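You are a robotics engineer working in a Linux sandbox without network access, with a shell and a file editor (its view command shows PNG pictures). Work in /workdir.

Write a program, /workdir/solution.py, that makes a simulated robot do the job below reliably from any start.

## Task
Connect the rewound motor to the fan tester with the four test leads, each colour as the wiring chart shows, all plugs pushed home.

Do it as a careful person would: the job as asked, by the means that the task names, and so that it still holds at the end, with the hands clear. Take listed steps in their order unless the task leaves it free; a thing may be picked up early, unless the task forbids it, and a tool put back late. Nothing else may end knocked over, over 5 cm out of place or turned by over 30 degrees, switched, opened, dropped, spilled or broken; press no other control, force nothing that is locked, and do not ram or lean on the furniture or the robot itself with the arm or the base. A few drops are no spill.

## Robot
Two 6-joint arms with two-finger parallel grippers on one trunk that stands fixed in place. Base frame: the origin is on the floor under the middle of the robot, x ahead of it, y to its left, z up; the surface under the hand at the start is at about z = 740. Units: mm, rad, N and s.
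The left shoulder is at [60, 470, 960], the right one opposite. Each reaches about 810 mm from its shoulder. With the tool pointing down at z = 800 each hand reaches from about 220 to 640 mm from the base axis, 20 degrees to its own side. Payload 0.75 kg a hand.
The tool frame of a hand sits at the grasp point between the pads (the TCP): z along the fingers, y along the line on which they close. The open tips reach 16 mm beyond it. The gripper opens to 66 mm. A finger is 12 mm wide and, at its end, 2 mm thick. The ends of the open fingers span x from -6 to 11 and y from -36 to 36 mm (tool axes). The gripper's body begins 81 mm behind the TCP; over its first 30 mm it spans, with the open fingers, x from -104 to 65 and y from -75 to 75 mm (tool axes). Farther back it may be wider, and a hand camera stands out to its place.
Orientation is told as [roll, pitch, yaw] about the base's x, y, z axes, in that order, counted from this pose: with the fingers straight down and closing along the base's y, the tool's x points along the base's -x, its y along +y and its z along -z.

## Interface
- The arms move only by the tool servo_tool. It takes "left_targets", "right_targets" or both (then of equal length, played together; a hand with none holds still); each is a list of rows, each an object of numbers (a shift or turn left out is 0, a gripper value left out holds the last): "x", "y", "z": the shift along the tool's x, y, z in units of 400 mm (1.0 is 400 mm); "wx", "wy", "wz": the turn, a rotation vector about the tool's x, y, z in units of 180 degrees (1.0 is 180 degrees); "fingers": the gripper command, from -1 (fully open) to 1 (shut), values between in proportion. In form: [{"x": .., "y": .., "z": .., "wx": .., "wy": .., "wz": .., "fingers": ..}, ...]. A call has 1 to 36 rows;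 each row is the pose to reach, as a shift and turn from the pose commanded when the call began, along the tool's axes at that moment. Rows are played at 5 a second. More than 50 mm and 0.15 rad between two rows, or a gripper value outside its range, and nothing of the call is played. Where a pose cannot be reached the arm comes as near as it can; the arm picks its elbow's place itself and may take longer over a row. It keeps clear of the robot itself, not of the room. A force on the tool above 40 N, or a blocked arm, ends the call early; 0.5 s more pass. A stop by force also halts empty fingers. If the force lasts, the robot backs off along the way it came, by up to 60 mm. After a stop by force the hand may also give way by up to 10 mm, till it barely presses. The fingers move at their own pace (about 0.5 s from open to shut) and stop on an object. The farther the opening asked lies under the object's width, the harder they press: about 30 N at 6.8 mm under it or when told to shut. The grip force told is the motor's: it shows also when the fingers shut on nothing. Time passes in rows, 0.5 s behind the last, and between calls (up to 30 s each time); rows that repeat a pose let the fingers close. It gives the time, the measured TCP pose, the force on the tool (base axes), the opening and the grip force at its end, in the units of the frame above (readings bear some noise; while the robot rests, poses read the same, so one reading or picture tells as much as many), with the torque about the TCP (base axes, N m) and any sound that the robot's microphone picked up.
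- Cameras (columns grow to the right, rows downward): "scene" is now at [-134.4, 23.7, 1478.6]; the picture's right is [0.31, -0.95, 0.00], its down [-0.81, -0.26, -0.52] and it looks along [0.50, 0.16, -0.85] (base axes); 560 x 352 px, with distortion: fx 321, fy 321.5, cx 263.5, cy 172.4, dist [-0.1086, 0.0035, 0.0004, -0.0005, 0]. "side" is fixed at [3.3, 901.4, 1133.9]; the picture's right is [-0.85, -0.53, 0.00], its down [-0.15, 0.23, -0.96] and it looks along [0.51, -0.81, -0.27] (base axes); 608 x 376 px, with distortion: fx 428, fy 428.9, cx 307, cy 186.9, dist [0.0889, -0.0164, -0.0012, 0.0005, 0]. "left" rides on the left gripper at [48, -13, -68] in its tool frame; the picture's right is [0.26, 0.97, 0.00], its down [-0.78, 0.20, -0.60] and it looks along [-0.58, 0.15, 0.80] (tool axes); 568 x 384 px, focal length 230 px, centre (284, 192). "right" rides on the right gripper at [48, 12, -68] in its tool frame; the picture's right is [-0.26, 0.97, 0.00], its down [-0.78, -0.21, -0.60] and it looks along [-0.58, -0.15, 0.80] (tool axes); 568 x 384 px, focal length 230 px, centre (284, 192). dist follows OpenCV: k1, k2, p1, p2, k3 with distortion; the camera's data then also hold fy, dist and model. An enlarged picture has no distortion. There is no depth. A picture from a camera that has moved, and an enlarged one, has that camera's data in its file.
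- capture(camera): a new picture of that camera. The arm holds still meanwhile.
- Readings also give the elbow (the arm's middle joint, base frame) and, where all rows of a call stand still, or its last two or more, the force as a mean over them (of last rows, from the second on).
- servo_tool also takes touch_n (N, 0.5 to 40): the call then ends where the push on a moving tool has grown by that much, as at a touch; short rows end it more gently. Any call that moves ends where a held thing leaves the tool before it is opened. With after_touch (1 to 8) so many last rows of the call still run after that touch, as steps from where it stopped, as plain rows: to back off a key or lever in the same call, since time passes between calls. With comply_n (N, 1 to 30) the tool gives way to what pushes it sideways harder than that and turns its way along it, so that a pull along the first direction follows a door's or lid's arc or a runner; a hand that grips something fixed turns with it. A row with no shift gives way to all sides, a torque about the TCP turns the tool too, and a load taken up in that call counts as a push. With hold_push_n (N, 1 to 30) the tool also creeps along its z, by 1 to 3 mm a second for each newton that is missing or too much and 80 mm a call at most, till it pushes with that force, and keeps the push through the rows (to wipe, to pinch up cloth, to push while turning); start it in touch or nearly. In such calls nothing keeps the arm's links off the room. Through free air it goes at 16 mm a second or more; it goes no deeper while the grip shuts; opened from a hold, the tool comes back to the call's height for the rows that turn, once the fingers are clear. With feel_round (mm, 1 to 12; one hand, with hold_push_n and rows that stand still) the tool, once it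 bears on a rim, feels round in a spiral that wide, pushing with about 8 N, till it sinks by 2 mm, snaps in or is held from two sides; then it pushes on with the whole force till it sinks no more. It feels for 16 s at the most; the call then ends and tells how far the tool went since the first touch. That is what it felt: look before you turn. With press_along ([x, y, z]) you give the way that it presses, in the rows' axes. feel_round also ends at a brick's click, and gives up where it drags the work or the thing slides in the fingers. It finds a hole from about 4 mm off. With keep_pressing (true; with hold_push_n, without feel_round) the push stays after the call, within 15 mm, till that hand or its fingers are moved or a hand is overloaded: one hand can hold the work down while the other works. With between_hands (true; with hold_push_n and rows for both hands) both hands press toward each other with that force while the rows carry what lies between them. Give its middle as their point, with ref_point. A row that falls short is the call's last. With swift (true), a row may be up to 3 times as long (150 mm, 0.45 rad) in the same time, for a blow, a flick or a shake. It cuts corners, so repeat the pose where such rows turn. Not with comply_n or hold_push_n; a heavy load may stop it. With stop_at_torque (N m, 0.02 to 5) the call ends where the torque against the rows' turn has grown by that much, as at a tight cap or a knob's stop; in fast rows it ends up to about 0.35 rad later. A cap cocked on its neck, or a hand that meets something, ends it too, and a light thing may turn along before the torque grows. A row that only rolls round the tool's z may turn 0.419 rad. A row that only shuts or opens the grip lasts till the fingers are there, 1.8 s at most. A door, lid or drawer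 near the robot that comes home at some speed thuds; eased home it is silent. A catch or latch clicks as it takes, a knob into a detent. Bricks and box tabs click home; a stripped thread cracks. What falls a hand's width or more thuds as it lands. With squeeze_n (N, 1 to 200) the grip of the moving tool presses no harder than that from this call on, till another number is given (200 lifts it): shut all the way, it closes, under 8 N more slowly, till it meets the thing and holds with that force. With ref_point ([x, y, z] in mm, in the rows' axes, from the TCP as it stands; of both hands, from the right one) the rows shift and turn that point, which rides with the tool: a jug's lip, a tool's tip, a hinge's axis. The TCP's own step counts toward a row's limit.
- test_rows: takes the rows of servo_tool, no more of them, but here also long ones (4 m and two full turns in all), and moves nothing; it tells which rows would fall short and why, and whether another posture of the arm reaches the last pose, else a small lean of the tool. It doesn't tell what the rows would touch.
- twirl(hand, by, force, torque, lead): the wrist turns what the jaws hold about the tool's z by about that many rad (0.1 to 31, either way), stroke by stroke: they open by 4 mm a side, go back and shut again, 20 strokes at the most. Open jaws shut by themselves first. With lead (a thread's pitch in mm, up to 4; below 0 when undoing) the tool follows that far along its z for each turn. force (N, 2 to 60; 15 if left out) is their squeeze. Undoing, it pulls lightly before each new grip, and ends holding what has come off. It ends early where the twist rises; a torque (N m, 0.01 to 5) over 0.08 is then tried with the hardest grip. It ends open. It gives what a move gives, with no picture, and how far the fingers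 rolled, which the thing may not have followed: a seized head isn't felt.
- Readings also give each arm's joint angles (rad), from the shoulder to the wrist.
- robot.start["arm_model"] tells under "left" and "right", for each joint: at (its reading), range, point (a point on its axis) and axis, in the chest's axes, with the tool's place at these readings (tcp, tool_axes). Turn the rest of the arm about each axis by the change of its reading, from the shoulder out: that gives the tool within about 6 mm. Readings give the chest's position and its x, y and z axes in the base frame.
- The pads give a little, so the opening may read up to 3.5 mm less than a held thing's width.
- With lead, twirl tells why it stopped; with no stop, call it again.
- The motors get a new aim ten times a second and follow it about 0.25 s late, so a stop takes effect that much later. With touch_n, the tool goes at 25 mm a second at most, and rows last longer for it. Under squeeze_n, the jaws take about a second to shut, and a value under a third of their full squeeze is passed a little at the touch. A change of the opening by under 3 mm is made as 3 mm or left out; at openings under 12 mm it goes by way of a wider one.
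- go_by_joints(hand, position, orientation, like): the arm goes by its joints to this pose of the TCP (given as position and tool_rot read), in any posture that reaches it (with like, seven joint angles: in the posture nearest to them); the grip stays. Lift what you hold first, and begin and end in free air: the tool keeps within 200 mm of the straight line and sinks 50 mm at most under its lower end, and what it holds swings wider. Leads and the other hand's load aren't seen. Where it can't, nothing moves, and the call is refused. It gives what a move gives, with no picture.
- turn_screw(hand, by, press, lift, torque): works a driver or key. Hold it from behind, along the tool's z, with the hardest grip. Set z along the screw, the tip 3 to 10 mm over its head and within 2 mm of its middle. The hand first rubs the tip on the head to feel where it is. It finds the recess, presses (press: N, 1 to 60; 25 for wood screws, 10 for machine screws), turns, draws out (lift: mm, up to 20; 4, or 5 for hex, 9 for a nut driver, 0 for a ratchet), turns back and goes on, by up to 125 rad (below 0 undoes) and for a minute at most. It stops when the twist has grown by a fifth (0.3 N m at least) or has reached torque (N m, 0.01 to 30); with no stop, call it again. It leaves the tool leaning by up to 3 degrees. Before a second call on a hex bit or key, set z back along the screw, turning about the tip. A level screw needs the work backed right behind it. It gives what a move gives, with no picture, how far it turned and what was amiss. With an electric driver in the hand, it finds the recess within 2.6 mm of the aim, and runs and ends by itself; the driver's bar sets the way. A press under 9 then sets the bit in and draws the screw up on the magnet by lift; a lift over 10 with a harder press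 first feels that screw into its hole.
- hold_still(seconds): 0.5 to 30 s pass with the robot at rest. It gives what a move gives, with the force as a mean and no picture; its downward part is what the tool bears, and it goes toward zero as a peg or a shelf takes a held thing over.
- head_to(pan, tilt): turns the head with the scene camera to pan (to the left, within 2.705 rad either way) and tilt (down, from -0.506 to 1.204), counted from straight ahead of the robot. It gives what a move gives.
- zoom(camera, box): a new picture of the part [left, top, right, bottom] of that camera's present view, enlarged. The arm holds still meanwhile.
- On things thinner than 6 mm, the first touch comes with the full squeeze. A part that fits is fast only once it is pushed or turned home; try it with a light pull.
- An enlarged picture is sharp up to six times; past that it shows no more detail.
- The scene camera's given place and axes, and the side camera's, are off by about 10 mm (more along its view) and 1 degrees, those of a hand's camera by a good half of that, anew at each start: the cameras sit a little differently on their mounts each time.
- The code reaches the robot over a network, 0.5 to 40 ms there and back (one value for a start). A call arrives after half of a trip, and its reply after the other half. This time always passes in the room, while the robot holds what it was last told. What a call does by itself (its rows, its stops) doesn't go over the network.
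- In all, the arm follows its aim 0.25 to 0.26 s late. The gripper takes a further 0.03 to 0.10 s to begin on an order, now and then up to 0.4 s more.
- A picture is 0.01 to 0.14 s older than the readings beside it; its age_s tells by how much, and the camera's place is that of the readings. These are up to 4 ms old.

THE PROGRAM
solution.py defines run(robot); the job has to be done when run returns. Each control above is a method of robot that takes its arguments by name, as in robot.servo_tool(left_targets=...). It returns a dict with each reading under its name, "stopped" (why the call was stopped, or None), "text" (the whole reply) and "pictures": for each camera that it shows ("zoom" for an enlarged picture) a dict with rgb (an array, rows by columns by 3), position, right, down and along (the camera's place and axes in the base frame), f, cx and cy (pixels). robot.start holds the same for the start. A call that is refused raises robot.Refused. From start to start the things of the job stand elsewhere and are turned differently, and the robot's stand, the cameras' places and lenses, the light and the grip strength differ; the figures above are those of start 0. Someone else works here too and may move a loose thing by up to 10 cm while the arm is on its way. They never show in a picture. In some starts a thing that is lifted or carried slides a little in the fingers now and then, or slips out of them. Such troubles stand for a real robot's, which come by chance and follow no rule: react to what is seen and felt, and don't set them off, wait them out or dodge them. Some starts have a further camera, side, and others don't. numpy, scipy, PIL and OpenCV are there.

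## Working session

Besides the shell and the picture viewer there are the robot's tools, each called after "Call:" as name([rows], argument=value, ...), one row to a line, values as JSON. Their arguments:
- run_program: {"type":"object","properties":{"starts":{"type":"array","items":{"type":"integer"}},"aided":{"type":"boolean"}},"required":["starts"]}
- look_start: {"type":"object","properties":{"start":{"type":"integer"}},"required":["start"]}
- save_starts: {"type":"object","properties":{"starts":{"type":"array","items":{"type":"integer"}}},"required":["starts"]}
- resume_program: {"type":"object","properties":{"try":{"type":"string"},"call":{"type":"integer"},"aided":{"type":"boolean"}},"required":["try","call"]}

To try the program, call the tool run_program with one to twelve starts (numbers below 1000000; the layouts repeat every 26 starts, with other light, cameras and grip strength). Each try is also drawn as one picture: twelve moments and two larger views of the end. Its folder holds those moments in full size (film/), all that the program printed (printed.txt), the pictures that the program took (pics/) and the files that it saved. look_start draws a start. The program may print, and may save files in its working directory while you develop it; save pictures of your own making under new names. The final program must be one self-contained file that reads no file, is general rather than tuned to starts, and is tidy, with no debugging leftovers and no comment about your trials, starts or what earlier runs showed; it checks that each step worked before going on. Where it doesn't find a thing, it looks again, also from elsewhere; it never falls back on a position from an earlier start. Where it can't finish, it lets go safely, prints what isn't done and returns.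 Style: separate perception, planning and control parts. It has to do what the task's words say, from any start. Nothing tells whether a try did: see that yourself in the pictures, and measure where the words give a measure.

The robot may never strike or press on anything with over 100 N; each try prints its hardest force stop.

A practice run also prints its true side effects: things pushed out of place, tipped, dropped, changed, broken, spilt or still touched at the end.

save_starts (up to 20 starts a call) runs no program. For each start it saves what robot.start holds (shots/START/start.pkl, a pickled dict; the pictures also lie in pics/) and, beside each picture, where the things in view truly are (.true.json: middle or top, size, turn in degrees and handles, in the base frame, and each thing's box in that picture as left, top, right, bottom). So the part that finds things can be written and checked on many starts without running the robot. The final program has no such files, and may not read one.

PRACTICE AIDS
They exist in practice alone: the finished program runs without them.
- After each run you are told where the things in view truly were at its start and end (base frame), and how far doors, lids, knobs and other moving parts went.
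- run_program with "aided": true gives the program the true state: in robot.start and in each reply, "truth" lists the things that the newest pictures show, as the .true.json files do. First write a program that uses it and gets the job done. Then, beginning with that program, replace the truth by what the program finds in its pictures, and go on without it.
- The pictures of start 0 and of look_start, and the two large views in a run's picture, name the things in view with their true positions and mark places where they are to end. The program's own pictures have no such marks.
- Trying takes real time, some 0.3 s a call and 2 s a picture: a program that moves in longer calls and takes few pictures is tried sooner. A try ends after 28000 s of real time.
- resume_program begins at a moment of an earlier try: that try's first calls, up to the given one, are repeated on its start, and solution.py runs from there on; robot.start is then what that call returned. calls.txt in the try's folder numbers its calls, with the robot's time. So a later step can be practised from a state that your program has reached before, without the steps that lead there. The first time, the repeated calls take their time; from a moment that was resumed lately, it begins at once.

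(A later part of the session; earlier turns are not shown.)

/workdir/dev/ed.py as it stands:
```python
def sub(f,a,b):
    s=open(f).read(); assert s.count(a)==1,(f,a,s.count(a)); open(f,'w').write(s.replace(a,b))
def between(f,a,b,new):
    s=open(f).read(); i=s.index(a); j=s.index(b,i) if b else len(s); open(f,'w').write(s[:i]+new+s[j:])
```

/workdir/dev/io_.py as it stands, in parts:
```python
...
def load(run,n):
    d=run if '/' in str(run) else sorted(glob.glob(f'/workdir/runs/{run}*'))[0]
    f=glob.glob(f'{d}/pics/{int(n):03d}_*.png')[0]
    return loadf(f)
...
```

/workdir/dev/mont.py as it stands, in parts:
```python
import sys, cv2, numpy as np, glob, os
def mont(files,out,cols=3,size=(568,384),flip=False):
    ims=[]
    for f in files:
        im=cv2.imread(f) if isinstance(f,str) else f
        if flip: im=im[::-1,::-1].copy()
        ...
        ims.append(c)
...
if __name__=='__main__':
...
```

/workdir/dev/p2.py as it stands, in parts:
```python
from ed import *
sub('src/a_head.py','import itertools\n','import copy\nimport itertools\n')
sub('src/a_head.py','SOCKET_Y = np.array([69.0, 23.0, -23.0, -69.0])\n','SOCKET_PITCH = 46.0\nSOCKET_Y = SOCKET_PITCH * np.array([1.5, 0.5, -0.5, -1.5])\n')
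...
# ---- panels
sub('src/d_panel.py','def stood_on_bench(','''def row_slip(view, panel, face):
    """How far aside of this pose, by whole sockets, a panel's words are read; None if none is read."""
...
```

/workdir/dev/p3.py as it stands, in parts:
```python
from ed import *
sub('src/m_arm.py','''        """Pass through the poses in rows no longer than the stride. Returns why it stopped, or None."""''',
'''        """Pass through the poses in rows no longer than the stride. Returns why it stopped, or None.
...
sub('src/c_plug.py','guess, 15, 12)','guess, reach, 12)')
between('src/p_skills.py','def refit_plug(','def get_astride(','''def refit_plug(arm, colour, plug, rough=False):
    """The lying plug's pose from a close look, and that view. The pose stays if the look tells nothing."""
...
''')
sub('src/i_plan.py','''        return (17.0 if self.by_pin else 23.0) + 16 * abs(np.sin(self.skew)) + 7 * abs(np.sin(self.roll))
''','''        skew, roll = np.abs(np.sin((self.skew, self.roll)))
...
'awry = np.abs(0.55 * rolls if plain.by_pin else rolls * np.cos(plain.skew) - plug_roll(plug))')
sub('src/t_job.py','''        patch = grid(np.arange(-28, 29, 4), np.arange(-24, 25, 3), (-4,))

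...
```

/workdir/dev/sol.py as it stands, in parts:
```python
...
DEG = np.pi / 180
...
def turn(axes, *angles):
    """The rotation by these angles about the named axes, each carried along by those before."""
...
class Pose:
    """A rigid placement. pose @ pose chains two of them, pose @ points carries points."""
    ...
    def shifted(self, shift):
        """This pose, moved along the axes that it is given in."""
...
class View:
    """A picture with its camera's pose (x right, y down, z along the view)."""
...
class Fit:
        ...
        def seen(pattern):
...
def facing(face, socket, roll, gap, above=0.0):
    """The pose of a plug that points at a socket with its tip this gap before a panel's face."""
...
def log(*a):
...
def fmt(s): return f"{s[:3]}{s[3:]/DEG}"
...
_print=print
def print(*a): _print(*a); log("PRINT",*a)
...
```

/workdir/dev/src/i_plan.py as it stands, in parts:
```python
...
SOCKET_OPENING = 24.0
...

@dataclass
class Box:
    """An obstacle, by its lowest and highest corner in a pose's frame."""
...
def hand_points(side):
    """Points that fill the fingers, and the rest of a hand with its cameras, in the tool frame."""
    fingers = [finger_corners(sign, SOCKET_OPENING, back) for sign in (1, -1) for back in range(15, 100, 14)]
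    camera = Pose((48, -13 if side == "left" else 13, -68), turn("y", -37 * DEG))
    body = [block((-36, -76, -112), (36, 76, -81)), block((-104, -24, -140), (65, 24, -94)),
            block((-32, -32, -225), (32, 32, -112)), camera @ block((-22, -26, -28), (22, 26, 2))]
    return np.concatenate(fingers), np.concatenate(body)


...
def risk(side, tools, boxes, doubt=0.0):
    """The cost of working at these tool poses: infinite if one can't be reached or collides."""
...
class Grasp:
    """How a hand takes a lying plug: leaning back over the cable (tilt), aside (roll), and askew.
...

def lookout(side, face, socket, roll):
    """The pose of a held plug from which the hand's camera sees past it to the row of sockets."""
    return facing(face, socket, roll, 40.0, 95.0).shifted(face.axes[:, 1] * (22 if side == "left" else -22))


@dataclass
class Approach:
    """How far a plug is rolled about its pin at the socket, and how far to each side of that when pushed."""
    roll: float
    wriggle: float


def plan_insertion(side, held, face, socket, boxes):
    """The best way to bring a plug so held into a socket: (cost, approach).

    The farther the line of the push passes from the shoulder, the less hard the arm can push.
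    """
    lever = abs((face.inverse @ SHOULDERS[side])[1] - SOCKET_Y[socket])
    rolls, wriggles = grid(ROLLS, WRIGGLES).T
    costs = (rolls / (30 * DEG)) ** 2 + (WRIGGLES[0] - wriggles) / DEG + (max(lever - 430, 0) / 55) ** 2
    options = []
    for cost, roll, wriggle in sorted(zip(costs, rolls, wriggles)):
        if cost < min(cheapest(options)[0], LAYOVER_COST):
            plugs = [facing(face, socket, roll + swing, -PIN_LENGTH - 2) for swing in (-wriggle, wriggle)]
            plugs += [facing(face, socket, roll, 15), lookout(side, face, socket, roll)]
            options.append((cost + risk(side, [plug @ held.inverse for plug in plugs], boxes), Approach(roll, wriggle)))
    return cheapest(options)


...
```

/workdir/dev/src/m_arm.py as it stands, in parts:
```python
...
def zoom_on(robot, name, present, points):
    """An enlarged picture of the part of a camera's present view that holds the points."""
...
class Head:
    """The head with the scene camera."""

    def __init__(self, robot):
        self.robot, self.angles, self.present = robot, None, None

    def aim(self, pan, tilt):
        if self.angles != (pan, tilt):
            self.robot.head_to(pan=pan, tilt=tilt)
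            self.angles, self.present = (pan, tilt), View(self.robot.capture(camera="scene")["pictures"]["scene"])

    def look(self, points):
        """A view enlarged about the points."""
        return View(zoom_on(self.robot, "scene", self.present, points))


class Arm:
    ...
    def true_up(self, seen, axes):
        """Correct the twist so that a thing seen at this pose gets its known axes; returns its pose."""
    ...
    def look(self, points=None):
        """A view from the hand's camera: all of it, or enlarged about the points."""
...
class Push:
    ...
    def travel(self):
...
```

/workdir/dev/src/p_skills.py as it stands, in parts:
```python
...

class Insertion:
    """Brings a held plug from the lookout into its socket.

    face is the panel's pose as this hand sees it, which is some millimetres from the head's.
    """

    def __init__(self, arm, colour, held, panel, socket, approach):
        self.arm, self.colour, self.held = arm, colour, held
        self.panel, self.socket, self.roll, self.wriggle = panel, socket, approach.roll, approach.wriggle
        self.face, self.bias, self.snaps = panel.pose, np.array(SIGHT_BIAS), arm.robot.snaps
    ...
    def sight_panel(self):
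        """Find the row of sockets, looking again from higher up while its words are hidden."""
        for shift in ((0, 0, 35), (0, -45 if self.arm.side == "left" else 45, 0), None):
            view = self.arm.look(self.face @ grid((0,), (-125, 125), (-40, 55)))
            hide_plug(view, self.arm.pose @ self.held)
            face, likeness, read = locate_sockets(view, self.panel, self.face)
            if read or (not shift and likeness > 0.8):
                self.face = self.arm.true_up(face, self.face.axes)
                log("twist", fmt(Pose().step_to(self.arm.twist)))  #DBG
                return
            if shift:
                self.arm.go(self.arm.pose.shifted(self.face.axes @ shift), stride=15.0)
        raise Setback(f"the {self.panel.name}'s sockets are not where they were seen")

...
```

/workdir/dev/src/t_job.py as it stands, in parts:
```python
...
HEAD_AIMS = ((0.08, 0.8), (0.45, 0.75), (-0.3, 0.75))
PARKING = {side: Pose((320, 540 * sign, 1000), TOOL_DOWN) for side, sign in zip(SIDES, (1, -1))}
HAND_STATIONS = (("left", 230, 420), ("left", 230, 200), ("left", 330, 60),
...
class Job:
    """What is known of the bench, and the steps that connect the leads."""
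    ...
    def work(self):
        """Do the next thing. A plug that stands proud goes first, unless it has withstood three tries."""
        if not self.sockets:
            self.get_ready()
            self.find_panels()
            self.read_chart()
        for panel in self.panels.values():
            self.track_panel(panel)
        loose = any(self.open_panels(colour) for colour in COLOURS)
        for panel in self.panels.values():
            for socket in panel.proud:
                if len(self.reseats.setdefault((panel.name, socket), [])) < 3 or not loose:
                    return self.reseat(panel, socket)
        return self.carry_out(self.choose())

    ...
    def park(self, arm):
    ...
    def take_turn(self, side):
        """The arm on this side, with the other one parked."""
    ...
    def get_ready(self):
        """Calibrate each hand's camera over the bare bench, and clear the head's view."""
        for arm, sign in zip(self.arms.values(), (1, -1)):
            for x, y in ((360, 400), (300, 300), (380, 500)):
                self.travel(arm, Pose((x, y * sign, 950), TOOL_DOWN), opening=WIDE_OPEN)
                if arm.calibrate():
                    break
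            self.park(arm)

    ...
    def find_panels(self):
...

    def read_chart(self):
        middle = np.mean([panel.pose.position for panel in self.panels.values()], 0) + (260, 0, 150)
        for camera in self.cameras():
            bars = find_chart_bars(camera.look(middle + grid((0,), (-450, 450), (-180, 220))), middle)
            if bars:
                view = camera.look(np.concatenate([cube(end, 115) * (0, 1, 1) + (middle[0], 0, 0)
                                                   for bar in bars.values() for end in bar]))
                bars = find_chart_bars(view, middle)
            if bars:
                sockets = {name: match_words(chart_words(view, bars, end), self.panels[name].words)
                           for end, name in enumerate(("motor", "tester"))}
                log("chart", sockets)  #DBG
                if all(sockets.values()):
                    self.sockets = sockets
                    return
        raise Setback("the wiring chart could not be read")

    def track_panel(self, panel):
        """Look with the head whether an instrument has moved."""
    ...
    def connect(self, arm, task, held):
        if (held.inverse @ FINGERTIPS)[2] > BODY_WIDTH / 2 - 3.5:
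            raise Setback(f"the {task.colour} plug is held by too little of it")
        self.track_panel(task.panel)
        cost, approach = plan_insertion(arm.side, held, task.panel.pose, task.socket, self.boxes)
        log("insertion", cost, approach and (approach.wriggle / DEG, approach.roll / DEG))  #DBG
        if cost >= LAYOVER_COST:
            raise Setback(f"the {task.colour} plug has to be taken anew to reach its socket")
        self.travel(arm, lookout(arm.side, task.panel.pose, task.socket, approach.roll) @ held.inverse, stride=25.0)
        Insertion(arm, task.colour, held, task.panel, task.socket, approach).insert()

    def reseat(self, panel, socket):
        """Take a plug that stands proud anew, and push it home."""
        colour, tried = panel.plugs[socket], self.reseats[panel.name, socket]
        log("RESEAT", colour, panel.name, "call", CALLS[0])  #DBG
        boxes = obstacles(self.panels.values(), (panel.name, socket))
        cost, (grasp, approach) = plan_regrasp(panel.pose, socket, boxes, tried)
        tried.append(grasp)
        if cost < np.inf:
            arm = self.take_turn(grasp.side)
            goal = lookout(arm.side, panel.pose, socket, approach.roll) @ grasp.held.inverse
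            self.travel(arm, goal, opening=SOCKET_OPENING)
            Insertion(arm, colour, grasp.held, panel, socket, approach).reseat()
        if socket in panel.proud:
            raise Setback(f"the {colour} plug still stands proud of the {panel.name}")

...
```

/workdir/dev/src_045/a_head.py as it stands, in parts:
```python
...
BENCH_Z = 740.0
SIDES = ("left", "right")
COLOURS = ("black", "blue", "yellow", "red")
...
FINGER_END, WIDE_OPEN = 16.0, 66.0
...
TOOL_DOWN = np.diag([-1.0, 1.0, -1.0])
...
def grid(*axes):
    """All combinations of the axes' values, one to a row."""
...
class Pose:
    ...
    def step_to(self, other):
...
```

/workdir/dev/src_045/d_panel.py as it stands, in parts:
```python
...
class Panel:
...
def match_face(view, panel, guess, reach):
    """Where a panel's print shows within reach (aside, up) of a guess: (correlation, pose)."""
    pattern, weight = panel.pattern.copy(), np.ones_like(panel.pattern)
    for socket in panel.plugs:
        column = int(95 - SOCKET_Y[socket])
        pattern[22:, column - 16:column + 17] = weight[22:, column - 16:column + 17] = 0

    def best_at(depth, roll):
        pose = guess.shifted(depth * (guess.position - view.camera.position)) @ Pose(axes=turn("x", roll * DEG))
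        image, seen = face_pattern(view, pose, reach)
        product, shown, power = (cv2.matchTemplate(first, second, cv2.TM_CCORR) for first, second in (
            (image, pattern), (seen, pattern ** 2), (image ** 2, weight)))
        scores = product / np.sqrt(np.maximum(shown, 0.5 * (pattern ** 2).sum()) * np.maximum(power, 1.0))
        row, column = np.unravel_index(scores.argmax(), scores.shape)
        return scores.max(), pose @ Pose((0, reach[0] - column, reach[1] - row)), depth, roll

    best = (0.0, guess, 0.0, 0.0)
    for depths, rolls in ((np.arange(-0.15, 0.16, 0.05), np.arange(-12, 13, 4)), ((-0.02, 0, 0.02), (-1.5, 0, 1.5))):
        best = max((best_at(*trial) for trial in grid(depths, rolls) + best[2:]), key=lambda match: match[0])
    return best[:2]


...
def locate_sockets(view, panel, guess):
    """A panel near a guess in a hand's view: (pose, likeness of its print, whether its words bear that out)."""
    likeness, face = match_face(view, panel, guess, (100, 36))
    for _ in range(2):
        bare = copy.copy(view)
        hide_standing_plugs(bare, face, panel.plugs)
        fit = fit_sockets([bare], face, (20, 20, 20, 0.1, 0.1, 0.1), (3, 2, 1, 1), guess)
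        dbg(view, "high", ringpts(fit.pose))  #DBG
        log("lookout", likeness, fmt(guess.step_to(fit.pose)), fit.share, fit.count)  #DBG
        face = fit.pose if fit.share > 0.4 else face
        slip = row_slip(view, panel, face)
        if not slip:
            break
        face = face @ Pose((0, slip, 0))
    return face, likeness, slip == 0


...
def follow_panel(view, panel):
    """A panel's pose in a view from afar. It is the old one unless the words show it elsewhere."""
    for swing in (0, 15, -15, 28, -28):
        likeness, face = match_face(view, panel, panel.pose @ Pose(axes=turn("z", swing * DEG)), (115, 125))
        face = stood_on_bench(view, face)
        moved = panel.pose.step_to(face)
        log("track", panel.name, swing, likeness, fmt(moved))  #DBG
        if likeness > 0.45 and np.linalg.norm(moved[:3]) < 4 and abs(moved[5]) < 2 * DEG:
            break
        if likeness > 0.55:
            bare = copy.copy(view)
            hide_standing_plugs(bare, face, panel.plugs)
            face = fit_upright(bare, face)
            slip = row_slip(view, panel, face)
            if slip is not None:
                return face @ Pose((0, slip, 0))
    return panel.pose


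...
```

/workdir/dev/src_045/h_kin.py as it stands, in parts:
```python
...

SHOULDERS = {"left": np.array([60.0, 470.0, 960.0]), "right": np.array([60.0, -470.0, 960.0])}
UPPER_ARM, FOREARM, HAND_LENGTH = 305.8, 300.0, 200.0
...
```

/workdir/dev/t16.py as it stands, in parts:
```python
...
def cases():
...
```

```bash
cd /workdir/dev; ls ../shots/18/ ../shots/18/pics 2>/dev/null | head -20; cat > t25.py <<'E'
from sol import *
import re,glob,json
def truth(s):
    T={}
    for f in glob.glob(f'/workdir/shots/{s}/**/*.true.json',recursive=True):
        t=json.load(open(f)); t=t['things'] if isinstance(t,dict) else t
        for x in t:
            if 'plug' in x['name']: T[tuple(x['centre'])]=x['name'].split()[0]
    return T
H=[]
for f in sorted(glob.glob('/workdir/runs/04[0258]*/log.txt'),key=lambda f:int(f.split('start')[1].split('/')[0])):
    s=int(f.split('start')[1].split('/')[0]); T=truth(s); seen={}; hand=[]; col=None
    for l in open(f):
        if l.startswith('lying'):
            c=l.split()[1]
            if c not in seen: seen[c]=[np.array([float(a),float(b)]) for sc,a,b in re.findall(r'\((1\.\d+) \[ *(-?[\d.]+) +(-?[\d.]+) *\]',l)]
        n=[float(x) for x in re.findall(r'-?\d+\.?\d*',l)]
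        if l.startswith('CHOICE'): col=l.split()[1]; side='l' if 'left' in l else 'r'; first=None
        if l.startswith('refit'):
            last=np.array(n[:4]); first=last if first is None else first
        if l.startswith('astride') and col:
            c=[np.array(p) for p,k in T.items() if k==col]
            p=min(c,key=lambda p:np.linalg.norm(p[:2]-last[:2]))
            if np.linalg.norm(p[:2]-last[:2])<50 and abs(abs(last[3])-90)<30: hand.append((side,last[:3]-p,first[:3]-p))
            col=None
    E=[]
    for c,ps in seen.items():
        for q in ps:
            cs=[np.array(p[:2]) for p,k in T.items() if k==c]
            if cs:
                e=min((q-p for p in cs),key=np.linalg.norm)
                if np.linalg.norm(e)<90: E.append(e)
    o=''
    for sd in 'lr':
        h=[x[1] for x in hand if x[0]==sd]; g=[x[2] for x in hand if x[0]==sd]
        if h: o+=f' {sd}{len(h)} {np.median(h,0).round()} first{np.median(g,0).round()[:2]}'; H+=h
    print(f.split('/')[3],'head',np.mean(E,0).round(),np.std(E,0).round(),o)
H=np.array(H); print(np.percentile(np.hypot(H[:,0],H[:,1]),(50,75,90,100)))
E
python3 t25.py
```

```text
../shots/18/:
pics
start.pkl

../shots/18/pics:
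000_left.json
000_left.png
000_left.true.json
000_right.json
000_right.png
000_right.true.json
000_scene.json
000_scene.png
000_scene.true.json
000_side.json
000_side.png
000_side.true.json
040_start0 head [19. 13.] [5. 5.]  l5 [0. 5. 1.] first[0. 8.] r2 [ 0. -7. -2.] first[ 0. -3.]
045_start3 head [1. 4.] [1. 5.]  l3 [-10.   6.  -4.] first[-18.  -4.] r4 [8. 6. 4.] first[16. -3.]
040_start3 head [1. 4.] [2. 5.]  l5 [-10.   4.  -5.] first[-19.  -4.] r5 [5. 4. 4.] first[12. -5.]
042_start3 head [0. 4.] [2. 5.]  l1 [-12.   1.  -6.] first[-10. -10.] r3 [ 6. 18.  6.] first[12. 17.]
042_start4 head [-11.  -1.] [5. 7.]  l10 [-0. -9. -5.] first[20.  4.] r2 [-7. 14.  0.] first[-10.  20.]
042_start5 head [ -8. -13.] [3. 6.]  l6 [-3.  7. -2.] first[11. 15.] r4 [-3. -5. -2.] first[-7. -7.]
042_start6 head [ 1. 15.] [1. 5.]  l5 [ 2.  3. -0.] first[5. 5.] r3 [ 7. -1. -3.] first[14. -2.]
042_start7 head [3. 9.] [1. 3.]  l4 [-1.  4. -2.] first[-1.  5.] r3 [ -1. -11.   2.] first[ -3. -16.]
045_start7 head [3. 9.] [1. 3.]  l4 [-1.  3. -1.] first[-2.  5.] r3 [  1. -10.   3.] first[ -3. -15.]
042_start8 head [ 3. -5.] [2. 8.]  l4 [-4.  6. -2.] first[-12.   8.] r4 [ 10. -14.   7.] first[ 15. -24.]
045_start9 head [-2. 10.] [1. 4.]  l4 [3. 6. 1.] first[ 4. 10.] r2 [-0. 22.  1.] first[-1. 20.]
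045_start10 head [-10.   8.] [3. 2.]  l5 [-1.  6.  0.] first[-2.  9.] r3 [-5. -3. -6.] first[-10.   2.]
045_start11 head [ 9. 14.] [2. 4.]  l5 [ 3.  3. -0.] first[5. 6.] r2 [ 0. -6.  2.] first[ -3. -11.]
045_start12 head [-15. -11.] [4. 4.]  l4 [5. 8. 1.] first[10. 16.] r4 [ 2. -6.  2.] first[  6. -10.]
048_start13 head [-0. -7.] [1. 3.]  l3 [-6. -6. -4.] first[-8. -8.] r4 [ 6.  2. -3.] first[13.  3.]
048_start14 head [-14.   0.] [3. 4.]  l5 [ 1.  5. -0.] first[2. 9.] r3 [ 4. -4. -2.] first[16. -2.]
048_start15 head [-10.  -4.] [ 4. 10.]  l5 [ 9. -4. -0.] first[20.  1.] r3 [-7.  1. -5.] first[-5.  4.]
048_start16 head [8. 1.] [2. 1.]  l3 [2. 3. 1.] first[5. 7.] r4 [-11.   2.  -4.] first[-17.   7.]
048_start17 head [8. 8.] [3. 2.]  l5 [ 3. -4.  2.] first[ 8. -3.] r3 [-1.  4.  0.] first[-1.  1.]
048_start18 head [ 44. -22.] [5. 4.]  l3 [-1.  0. -1.] first[ 1. -0.]
048_start19 head [  9. -10.] [2. 3.]  l5 [2. 7. 1.] first[ 4. 10.] r3 [  3. -12.   2.] first[ -1. -16.]
[ 8.5 15.2 25.  49.9]
```

```bash
cd /workdir/runs/048_start15; awk '/CHOICE.*call 54/,/Setback/' log.txt | grep -v "edge\|land\|direction\|cover" | cut -c1-150 | tail -16; cd /workdir/dev; python3 - <<'E'
from mont import mont
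import glob
a=sorted(glob.glob('/workdir/runs/048_start15/d*_high.jpg'))[:3]; b=sorted(glob.glob('/workdir/runs/048_start18/d*_high.jpg'))[:3]
mont(a+b,'v/m.png',3,(512,346))
E
```

```text
width 11.90 [-2.8  1.   6.9]
held [1.1 0.1 0.4][ 0.   0.3 -0.1] abs [-2.2  0.1  0.6][ 0.  -4.7 -0.1] 1.00 76
track motor 0 0.94 [0. 0. 0.][0. 0. 0.]
insertion 3.89 (12.00 -5.00)
      d010_high
lookout 0.59 [26.4  0.7  4.4][-0.3 -2.6 -4.1] 1.00 68
words 0.56 0.54 -92.00
      d011_high
lookout 0.42 [22.6  5.   0.3][-5.7 -1.5  0.9] 0.28 51
words 0.81 0.68 0.00
      d012_high
lookout 0.30 [11.  -3.8 -4.8][ 2.1 -0.2 -4.4] 0.11 22
words 0.54 0.53 -92.00
TROUBLE the motor's sockets are not where they were seen call 82
lay aside ([390.  170.  746.5] -6.29)
PRINT Setback: the motor's sockets are not where they were seen.
```

View /workdir/dev/v/m.png

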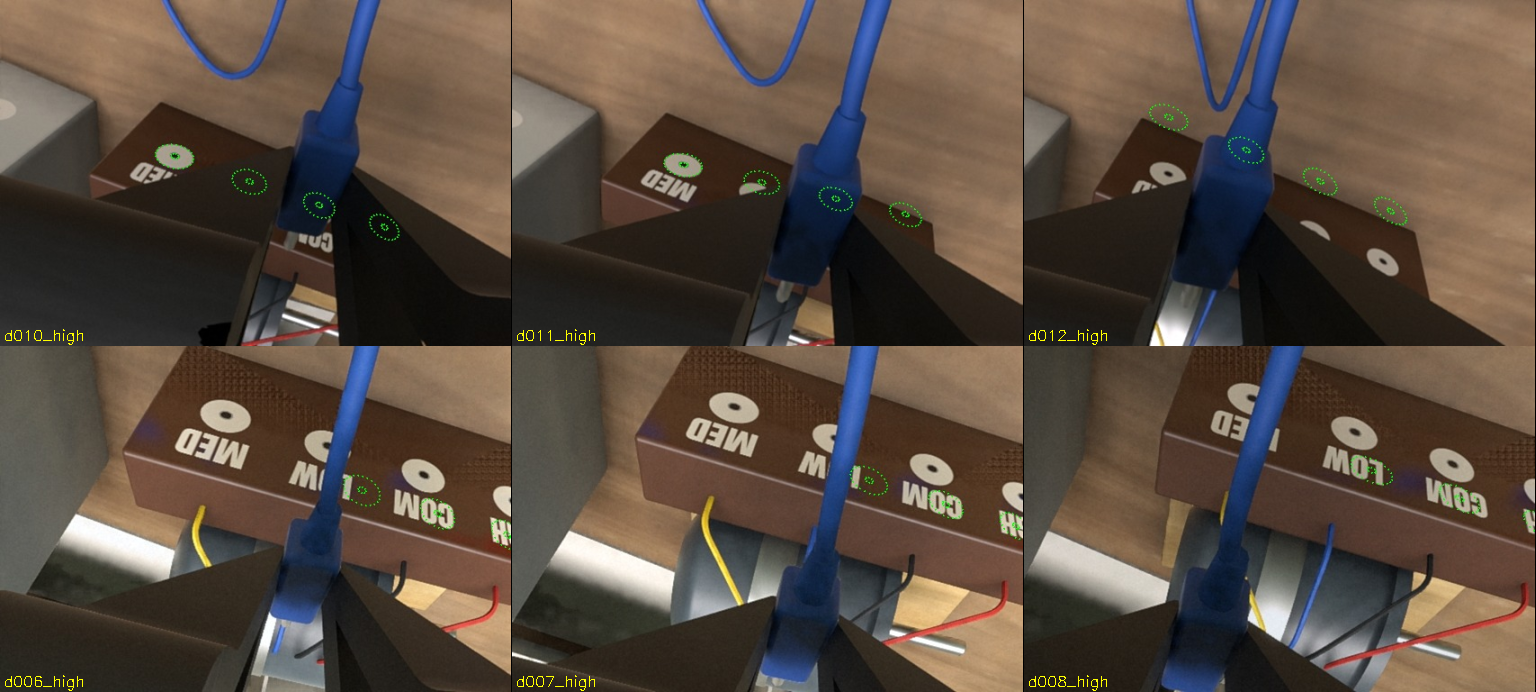

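```bash
cd /workdir/dev; cat corpus.py; echo ------; cat t16.py; echo ------; cat t17.py; cat io_.py
```

```text
"""Pairs the overlays of old runs with their pictures: corpus.pkl holds (run, kind, pic file, side, mount, log context)."""
import glob,re,pickle,sys,os,json,cv2,numpy as np
import sol; from sol import *
from io_ import loadf
sol.log=lambda *a:None
def small(f): return cv2.resize(cv2.imread(f),(36,24),interpolation=cv2.INTER_AREA).astype(np.float32)
def build(d):
    pics=sorted(glob.glob(d+'/pics/*_zoom.png'),key=lambda f:int(os.path.basename(f).split('_')[0])); S=np.array([small(f) for f in pics])
    mounts={}
    for side in SIDES:
        first=loadf(glob.glob(d+f'/pics/000_{side}.png')[0]) if glob.glob(d+f'/pics/000_{side}.png') else None
        f=[f for f in sorted(glob.glob(d+f'/pics/*_{side}.png')) if '/000_' not in f][0]
        s=1 if side=='left' else -1
        from io_ import start
        st=start(0); rd=Pose(st[side+'_position'],Rotation.from_euler('xyz',st[side+'_tool_rot']).as_matrix()@TOOL_DOWN)
        n=int(d.split('start')[-1])
        if os.path.exists(f'/workdir/shots/{n}'):
            st=start(n); rd=Pose(st[side+'_position'],Rotation.from_euler('xyz',st[side+'_tool_rot']).as_matrix()@TOOL_DOWN)
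        stated=rd.inverse@View(st['pictures'][side]).camera
        p=loadf(f); m,share=calibrate_hand_camera(p,View(p).camera@stated.inverse,66.0); mounts[side]=(stated,m)
    out=[]; lines=open(d+'/log.txt').read().splitlines(); ctx={}; last=0
    for i,l in enumerate(lines):
        if l.startswith('panel'): w=re.findall(r'-?\d+\.?\d*',l); ctx[l.split()[1]]=[float(x) for x in w[1:5]]
        if l.startswith('CHOICE'): ctx['choice']=l; ctx['nth']=0
        if l.startswith('held'): ctx['held']=l
        m=re.match(r'\s+(d\d+_(plug|high))',l)
        if m and 'choice' in ctx:
            e=np.abs(S-small(f'{d}/{m.group(1)}.jpg')).mean((1,2,3)); e[:last]=999; k=e.argmin(); last=k
            side='left' if 'left' in ctx['choice'] else 'right'
            out.append(dict(ctx,run=d,kind=m.group(2),overlay=f'{d}/{m.group(1)}.jpg',pic=pics[k],err=e[k],side=side,mounts=mounts[side],before=lines[i-1],after=lines[i+1] if i+1<len(lines) else ''))
            ctx['nth']+=1
    return out
def view_of(c,opening):
    p=loadf(c['pic']); stated,m=c['mounts']; tool=View(p).camera@stated.inverse
    return View(p,tool@m,tool,opening)
if __name__=='__main__':
    C=pickle.load(open('corpus.pkl','rb')) if os.path.exists('corpus.pkl') else []
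    for a in sys.argv[1:]:
        for d in sorted(glob.glob(f'/workdir/runs/{a}*')): C=[c for c in C if c['run']!=d]+build(d); print(d,len(C),max(c['err'] for c in C))
    pickle.dump(C,open('corpus.pkl','wb'))
------
from corpus import *
C=[c for c in pickle.load(open('corpus.pkl','rb')) if c['kind']=='high']
P={}
def panel_of(c,name):
    if (c['run'],name) not in P:
        x,y,z,h=c[name]; face=level_pose(x,y,z,h*DEG); best=None
        for f in sorted(glob.glob(c['run']+'/pics/*_zoom.png'))[:6]:
            v=View(loadf(f)); px=v.project(face@grid((0,),(-100,100),(-15,33)))
            if (px>0).all() and (px<v.size).all() and (best is None or v.focal[0]>best.focal[0]): best=v
        P[c['run'],name]=describe_panel(best,face)
    return P[c['run'],name]
SOCK={'motor':dict(black=1,blue=2,yellow=3,red=0),'tester':dict(black=0,blue=1,yellow=2,red=3)}
def cases():
    done={}
    for c in C:
        w=c['choice'].split(); colour,name=w[1],w[2]; panel=panel_of(c,name); v=view_of(c,12.0)
        n=[float(x) for x in re.findall(r'-?\d+\.?\d*',c['held'].split('abs')[1])][:6]
        held=Grasp('left',20*DEG).held.stepped(np.r_[n[:3],np.array(n[3:])*DEG]); hide_plug(v,v.tool@held)
        panel.plugs={k:col for k,col in done.get((c['run'],name),{}).items() if col!=colour}
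        yield c,v,panel,colour,held
        done.setdefault((c['run'],name),{})[SOCK[name][colour]]=colour
if __name__=='__main__':
  for c,v,panel,colour,held in cases():
    like,face=match_face(v,panel,panel.pose,(100,36)); hide_standing_plugs(v,face,panel.plugs)
    fit=fit_sockets([v],face,(20,20,20,.1,.1,.1),(3,2,1,1),panel.pose)
    f=fit.pose if fit.share>0.4 else face
    sc=[(socket_words(v,f@Pose((0,s,0)))*panel.words).sum(1) for s in (0,-46,46)]
    print(c['run'][-10:],c['overlay'][-13:-9],panel.name[0],'%.2f %.2f'%(like,fit.share),panel.pose.step_to(f)[:3],np.round(sc[0]*10).astype(int),np.round(sc[1]*10).astype(int),np.round(sc[2]*10).astype(int))
------
from t16 import *
from mont import mont
T=[];F=[];ims=[]
for c,v,panel,colour,held in cases():
    like,face=match_face(v,panel,panel.pose,(100,36)); hide_standing_plugs(v,face,panel.plugs)
    fit=fit_sockets([v],face,(20,20,20,.1,.1,.1),(3,2,1,1),panel.pose)
    f=fit.pose if fit.share>0.4 else face
    sc=np.array([(socket_words(v,f@Pose((0,s,0)))*panel.words).sum(1) for s in (0,-46,46,-92,92)])
    k=ramp(sc,.85,.95).sum(1); b=k.argmax()
    T.append(np.sort(sc[b])[::-1]); F.append(np.delete(sc,b,0).max())
    if T[-1][1]<0.93 or F[-1]>0.87 or b:
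        print(c['run'][-10:],c['overlay'][-13:-9],panel.name[0],'%.2f %.2f'%(like,fit.share),b,np.round(T[-1]*100),round(F[-1]*100),c['after'][:70])
        if T[-1][0]<0.95:
            im=v.rgb.astype(np.uint8)[:,:,::-1].copy()
            for pts in ringpts(f):
                for p in v.project(pts): cv2.circle(im,(int(p[0]),int(p[1])),1,(0,255,0),-1)
            ims.append(im)
mont(ims,'v/m.png',4,(480,325))
import json, cv2, glob, numpy as np, pickle
def load(run,n):
    d=run if '/' in str(run) else sorted(glob.glob(f'/workdir/runs/{run}*'))[0]
    f=glob.glob(f'{d}/pics/{int(n):03d}_*.png')[0]
    return loadf(f)
def loadf(f):
    p=json.load(open(f[:-4]+'.json'))
    for k in ['position','right','down','along','dist']:
        if k in p: p[k]=np.array(p[k],float)
    p['rgb']=cv2.imread(f)[:,:,::-1].copy()
    return p
def start(s): return pickle.load(open(f'/workdir/shots/{s}/start.pkl','rb'))
def things(s):
    th={}
    for f in glob.glob(f'/workdir/shots/{s}/pics/*.true.json'):
        for t in json.load(open(f))['things']: th[(t['name'],tuple(t['centre']))]=t
    return list(th.values())
def save(name,rgb,scale=1):
    if scale!=1: rgb=cv2.resize(rgb,None,fx=scale,fy=scale,interpolation=cv2.INTER_CUBIC)
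    cv2.imwrite(f'/workdir/dev/v/{name}.png',rgb[:,:,::-1] if rgb.ndim==3 else rgb)
```

```bash
cd /workdir/dev; cp -r src src_048; cat > p4.py <<'E'
from ed import *
sub('src/d_panel.py','''    def best_at(depth, roll):
        pose = guess.shifted(depth * (guess.position - view.camera.position)) @ Pose(axes=turn("x", roll * DEG))
''','''    def best_at(depth, roll):
        pose = guess @ Pose((-depth * (guess.inverse @ view.camera.position)[0], 0, 0), turn("x", roll * DEG))
''')
sub('src/d_panel.py','''    """Where a panel's print shows within reach (aside, up) of a guess: (correlation, pose)."""''',
'''    """Where a panel's print shows within reach (aside, up) of a guess, or nearer or farther: (correlation, pose)."""''')
sub('src/d_panel.py','np.arange(-0.15, 0.16, 0.05)','np.arange(-0.3, 0.31, 0.05)')
sub('src/d_panel.py','(100, 36)','(100, 44)')
sub('src/d_panel.py','(115, 125)','(115, 50)')
E
python3 p4.py; ./build.sh; timeout 500 python3 corpus.py 045 048 | tail -3
cat > t26.py <<'E'
from t16 import *
import time,collections
L=[]; sol.log=lambda *a:L.append(a); sol.dbg=lambda *a:None
t0=time.time(); n=0; bad=0
for c,v,panel,colour,held in cases():
    if not c['run'].split('/')[-1].startswith(tuple(sys.argv[1:])): continue
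    L.clear(); face,like,read=locate_sockets(v,panel,panel.pose); n+=1
    old=[float(x) for x in re.findall(r'-?\d+\.?\d*',c['after'])]
    if not read or like<old[0]-0.06 or old[0]<0.5: print(c['run'][-11:],c['overlay'][-13:-9],'%.2f'%like,read,L[0][2:],L[1][1:],'| old',old[0]); bad+=1
print(n,bad,(time.time()-t0)/n)
E
timeout 560 python3 t26.py 048
```

```text
/workdir/runs/048_start17 1339 0.5092593
/workdir/runs/048_start18 1369 0.5092593
/workdir/runs/048_start19 1415 0.5092593
048_start13 d058 0.82 True ('[ 3.7 17.3  6.4][-1.  -2.4  2.5]', np.float64(0.9705882352941176), 198) (np.float64(0.991840749900273), np.float64(0.7068477600013585), np.float64(0.0)) | old 0.91
048_start13 d070 0.89 True ('[ 2.4 -6.2  9. ][-1.  -0.9 -2. ]', np.float64(0.9014084507042254), 128) (np.float64(0.9843586066157546), np.float64(0.8232175932791648), np.float64(0.0)) | old 0.96
048_start13 d088 0.86 True ('[ 6.8 16.8  6.9][-0.8 -2.7  2.6]', np.float64(0.937888198757764), 151) (np.float64(0.9855706917953913), np.float64(0.7094739710968989), np.float64(0.0)) | old 0.95
048_start15 d010 0.60 False ('[26.4  0.7  4.4][-0.3 -2.6 -4.1]', np.float64(1.0), 68) (np.float64(0.5571982800121398), np.float64(0.5282663900801173), np.float64(-92.0)) | old 0.59
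048_start15 d011 0.69 True ('[31.5  3.9  8. ][ 3.6 -2.5 -4. ]', np.float64(0.9879518072289156), 82) (np.float64(0.9920085018634228), np.float64(0.7740173005608271), np.float64(0.0)) | old 0.42
048_start15 d012 0.64 False ('[35.2  3.7 11.4][ 3.4 -4.  -3.5]', np.float64(0.9914529914529915), 116) (np.float64(0.502060408058314), np.float64(0.49678540133871074), np.float64(-92.0)) | old 0.3
048_start15 d046 0.83 True ('[ 27.3 -13.4  13. ][ 2.4 -1.7 -5.2]', np.float64(0.995260663507109), 210) (np.float64(0.9917718501880965), np.float64(0.7571426935601943), np.float64(0.0)) | old 0.94
048_start15 d082 0.79 True ('[22.5 -4.   5. ][ 3.4 -2.  -4.9]', np.float64(0.9588235294117647), 163) (np.float64(0.9957291708674385), np.float64(0.7891249992747148), np.float64(0.0)) | old 0.91
048_start15 d094 0.65 False ('[32.5 -5.5 13.7][ 2.4 -2.6 -4.8]', np.float64(1.0), 89) (np.float64(0.5627631345425382), np.float64(0.5248694830943138), np.float64(0.0)) | old 0.65
048_start15 d134 0.78 True ('[26.2 -5.6  8.1][ 3.  -2.5 -4.9]', np.float64(0.96875), 62) (np.float64(0.9930723723485545), np.float64(0.7595305902863287), np.float64(0.0)) | old 0.91
048_start16 d052 0.88 True ('[-4.2 -3.5  2.5][ 0.8 -0.6 -1.2]', np.float64(0.9478672985781991), 200) (np.float64(0.995417214236434), np.float64(0.802740687110421), np.float64(0.0)) | old 0.96
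048_start17 d067 0.79 True ('[ 1.5 80.4 -4.6][ 3.2  2.5 -5.1]', np.float64(0.7362637362637363), 67) (np.float64(0.9922775084081426), np.float64(0.8673429309024782), np.float64(-92.0)) | old 0.93
048_start17 d079 0.81 True ('[-4.8 -9.7 -3.1][ 4.4  1.2 -4.4]', np.float64(0.9642857142857143), 135) (np.float64(0.9921356895173175), np.float64(0.7989915037116796), np.float64(0.0)) | old 0.97
048_start17 d091 0.74 True ('[-8.2 -5.6 -6. ][ 3.8 -1.5 -4.4]', np.float64(0.9424460431654677), 131) (np.float64(0.9835165301360599), np.float64(0.6929210355877862), np.float64(0.0)) | old 0.91
048_start17 d115 0.79 True ('[ 3.9 -8.5  4.3][ 3.6  0.3 -5.2]', np.float64(0.9647058823529412), 82) (np.float64(0.9927295336144326), np.float64(0.8453850394545461), np.float64(0.0)) | old 0.91
048_start18 d006 0.76 True ('[-41.6  25.    1.2][-1.7 -0.1  1.9]', np.float64(0.7911111111111111), 178) (np.float64(0.9889880265610096), np.float64(0.8076654280561313), np.float64(0.0)) | old 0.35
048_start18 d007 0.76 True ('[-41.   24.1   1.3][-1.6 -0.2  1.9]', np.float64(0.7872340425531915), 185) (np.float64(0.9930919719917757), np.float64(0.8095450382580119), np.float64(0.0)) | old 0.36
048_start18 d008 0.86 True ('[-43.2  68.7  -1.3][-1.8 -0.3  1.8]', np.float64(0.868421052631579), 132) (np.float64(0.9932009520424011), np.float64(0.8022105771888954), np.float64(-46.0)) | old 0.32
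048_start18 d014 0.83 True ('[-41.4  72.    1.3][-1.3 -0.2  2.2]', np.float64(0.9236641221374046), 121) (np.float64(0.9944297302111123), np.float64(0.7598845520561466), np.float64(-46.0)) | old 0.31
048_start18 d015 0.74 True ('[-40.6  71.6   1.4][-1.3 -0.4  2.2]', np.float64(0.8702290076335878), 114) (np.float64(0.9955370911637745), np.float64(0.7762861397624663), np.float64(-46.0)) | old 0.3
048_start18 d016 0.81 True ('[-39.8  23.9   1.1][-1.4 -0.3  2.1]', np.float64(0.8477157360406091), 167) (np.float64(0.9931373424583709), np.float64(0.8079468784452319), np.float64(0.0)) | old 0.29
048_start18 d024 0.73 True ('[-43.2  72.2   0.1][-2.1 -0.1  1.8]', np.float64(0.7878787878787878), 104) (np.float64(0.9874368928694117), np.float64(0.8037870019809837), np.float64(-46.0)) | old 0.34
048_start18 d025 0.70 True ('[-42.2  71.8   0.4][-1.5 -0.   2.2]', np.float64(0.7279411764705882), 99) (np.float64(0.9930450257247585), np.float64(0.8043960176184717), np.float64(-46.0)) | old 0.37
048_start18 d026 0.84 True ('[-43.9  70.3  -1.1][-1.6 -0.1  2.1]', np.float64(0.8382352941176471), 114) (np.float64(0.9918004153420975), np.float64(0.7985198099374659), np.float64(-46.0)) | old 0.3
048_start18 d032 0.82 True ('[-38.4  25.9   3.3][-1.7 -0.6  1.9]', np.float64(0.821656050955414), 129) (np.float64(0.9943199997694857), np.float64(0.7794589984040277), np.float64(0.0)) | old 0.34
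048_start18 d033 0.77 True ('[-37.1  70.3   4. ][ 1.6 -0.1  1.4]', np.float64(0.5625), 63) (np.float64(0.9701252538003153), np.float64(0.7322631128548527), np.float64(-46.0)) | old 0.3
048_start18 d034 0.76 True ('[-38.5  23.6   2.3][-1.5 -0.5  2. ]', np.float64(0.8775510204081632), 129) (np.float64(0.9947391674153666), np.float64(0.7929208667865428), np.float64(0.0)) | old 0.3
68 27 0.8801393368664909
```

```bash
cd /workdir/dev; cat > p5.py <<'E'
from ed import *
between('src/i_plan.py','def lookout(','@dataclass\nclass Approach','''def lookout(side, face, socket, roll):
    """The tool's pose from which its camera sees past a held plug to the row of sockets."""
    plug = facing(face, socket, roll, 40.0, 95.0).shifted(face.axes[:, 1] * SIDES[side] * 22)
    return plug @ Grasp(side, 28 * DEG).held.inverse


def overlook(side, face):
    """The tool's pose for a first look at a panel, well clear of it."""
    return face @ Pose((-125, SIDES[side] * 45, 160), turn("y", -35 * DEG) @ TOOL_DOWN)


''')
sub('src/a_head.py','SIDES = ("left", "right")','SIDES = {"left": 1, "right": -1}  # each with the sign of its y')
sub('src/h_kin.py','SHOULDERS = {"left": np.array([60.0, 470.0, 960.0]), "right": np.array([60.0, -470.0, 960.0])}','SHOULDERS = {side: np.array([60.0, 470.0 * sign, 960.0]) for side, sign in SIDES.items()}')
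sub('src/i_plan.py','(48, -13 if side == "left" else 13, -68)','(48, -13 * SIDES[side], -68)')
sub('src/i_plan.py','''            plugs += [facing(face, socket, roll, 15), lookout(side, face, socket, roll)]
            options.append((cost + risk(side, [plug @ held.inverse for plug in plugs], boxes), Approach(roll, wriggle)))
''','''            tools = [plug @ held.inverse for plug in (*plugs, facing(face, socket, roll, 15))]
            cost += risk(side, [*tools, lookout(side, face, socket, roll)], boxes)
            options.append((cost, Approach(roll, wriggle)))
''')
sub('src/p_skills.py','(0, -45 if self.arm.side == "left" else 45, 0)','(0, -45 * SIDES[self.arm.side], 0)')
sub('src/p_skills.py','self.face @ grid((0,), (-125, 125), (-40, 55))','self.face @ grid((-15, 15), (-125, 125), (-30, 45))')
sub('src/m_arm.py','''    """The head with the scene camera."""

    def __init__(self, robot):
        self.robot, self.angles, self.present = robot, None, None
''','''    """The head with the scene camera. Things truly lie by the shift from where it sees them."""

    def __init__(self, robot):
        self.robot, self.angles, self.present, self.shift = robot, None, None, np.zeros(3)
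''')
sub('src/m_arm.py','''        return View(zoom_on(self.robot, "scene", self.present, points))
''','''        picture = zoom_on(self.robot, "scene", self.present, points - self.shift)
        return View(picture, View(picture).camera.shifted(self.shift))
''')
sub('src/t_job.py','for side, sign in zip(SIDES, (1, -1))}','for side, sign in SIDES.items()}')
sub('src/t_job.py','''        for arm, sign in zip(self.arms.values(), (1, -1)):
            for x, y in ((360, 400), (300, 300), (380, 500)):
                self.travel(arm, Pose((x, y * sign, 950), TOOL_DOWN), opening=WIDE_OPEN)
''','''        for side, arm in self.arms.items():
            for x, y in ((360, 400), (300, 300), (380, 500)):
                self.travel(arm, Pose((x, y * SIDES[side], 950), TOOL_DOWN), opening=WIDE_OPEN)
''')
sub('src/t_job.py','''            self.find_panels()
            self.read_chart()
''','''            self.find_panels()
            self.align_head()
            self.read_chart()
''')
sub('src/t_job.py','''    def read_chart(self):
''','''    def align_head(self):
        """Correct the head camera's place by where each hand's camera finds the panel on its side."""
        gaps = []
        for side, panel in zip(SIDES, sorted(self.panels.values(), key=lambda panel: -panel.pose.position[1])):
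            self.track_panel(panel)
            arm, before = self.take_turn(side), panel.pose
            self.travel(arm, overlook(side, before), opening=WIDE_OPEN)
            seen = sight_bare_panel(arm, panel)
            self.park(arm)
            self.track_panel(panel)
            if seen and np.linalg.norm(panel.pose.position - before.position) < 10:
                gaps.append((seen.position - before.position) * (1, 1, 0))
                log("GAP", side, seen.position - before.position, seen.position, fmt(Pose().step_to(arm.twist)))  #DBG
        shift = np.sum(gaps, 0) / max(len(gaps), 1)
        self.head.shift += shift
        for panel in self.panels.values():
            panel.pose = panel.pose.shifted(shift)

    def read_chart(self):
''')
sub('src/t_job.py','lookout(arm.side, task.panel.pose, task.socket, approach.roll) @ held.inverse, stride=25.0)','lookout(arm.side, task.panel.pose, task.socket, approach.roll), stride=25.0)')
sub('src/t_job.py','''            goal = lookout(arm.side, panel.pose, socket, approach.roll) @ grasp.held.inverse
            self.travel(arm, goal, opening=SOCKET_OPENING)
''','''            self.travel(arm, lookout(arm.side, panel.pose, socket, approach.roll), opening=SOCKET_OPENING)
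''')
sub('src/p_skills.py','''class Insertion:
''','''def sight_bare_panel(arm, panel):
    """A panel's pose as the empty hand sees it from the overlook, or None if its words are not read."""
    face = panel.pose
    for doubt in (45, 5):
        view = arm.look(face @ grid((-doubt, doubt), (-110 - doubt, 110 + doubt), (-20, 40)))
        face, _, read = locate_sockets(view, panel, face)
    return arm.true_up(face, panel.pose.axes) if read else None


class Insertion:
''')
E
python3 p5.py; ./build.sh; python3 -c "import sol"; grep -n "SIDES" src/*.py | cut -c1-150
cat > e16.py <<'E'
def run(robot):
    job=Job(robot); job.get_ready(); job.find_panels(); job.align_head()
    for l in open('log.txt'):
        if l.startswith(('GAP','lookout','words','track')): _print(l.strip()[:110])
    _print('shift',job.head.shift)
E
./build.sh e16.py
```

```text
src/a_head.py:22:SIDES = {"left": 1, "right": -1}  # each with the sign of its y
src/h_kin.py:6:SHOULDERS = {side: np.array([60.0, 470.0 * sign, 960.0]) for side, sign in SIDES.items()}
src/i_plan.py:55:    camera = Pose((48, -13 * SIDES[side], -68), turn("y", -37 * DEG))
src/i_plan.py:61:HAND_POINTS = {side: hand_points(side) for side in SIDES}
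src/i_plan.py:155:    plug = facing(face, socket, roll, 40.0, 95.0).shifted(face.axes[:, 1] * SIDES[side] * 22)
src/i_plan.py:161:    return face @ Pose((-125, SIDES[side] * 45, 160), turn("y", -35 * DEG) @ TOOL_DOWN)
src/i_plan.py:212:    for tilt, side in itertools.product(TILTS, SIDES):
src/i_plan.py:229:    for (ahead, tilt, skew), side in itertools.product(ways, SIDES):
src/i_plan.py:241:    for tilt, side in itertools.product(TILTS, SIDES):
src/p_skills.py:198:        for shift in ((0, 0, 35), (0, -45 * SIDES[self.arm.side], 0), None):
src/t_job.py:7:PARKING = {side: Pose((320, 540 * sign, 1000), TOOL_DOWN) for side, sign in SIDES.items()}
src/t_job.py:38:        self.arms = {side: Arm(robot, side) for side in SIDES}
src/t_job.py:117:                self.travel(arm, Pose((x, y * SIDES[side], 950), TOOL_DOWN), opening=WIDE_OPEN)
src/t_job.py:154:        for side, panel in zip(SIDES, sorted(self.panels.values(), key=lambda panel: -panel.pose.position[1])):
```

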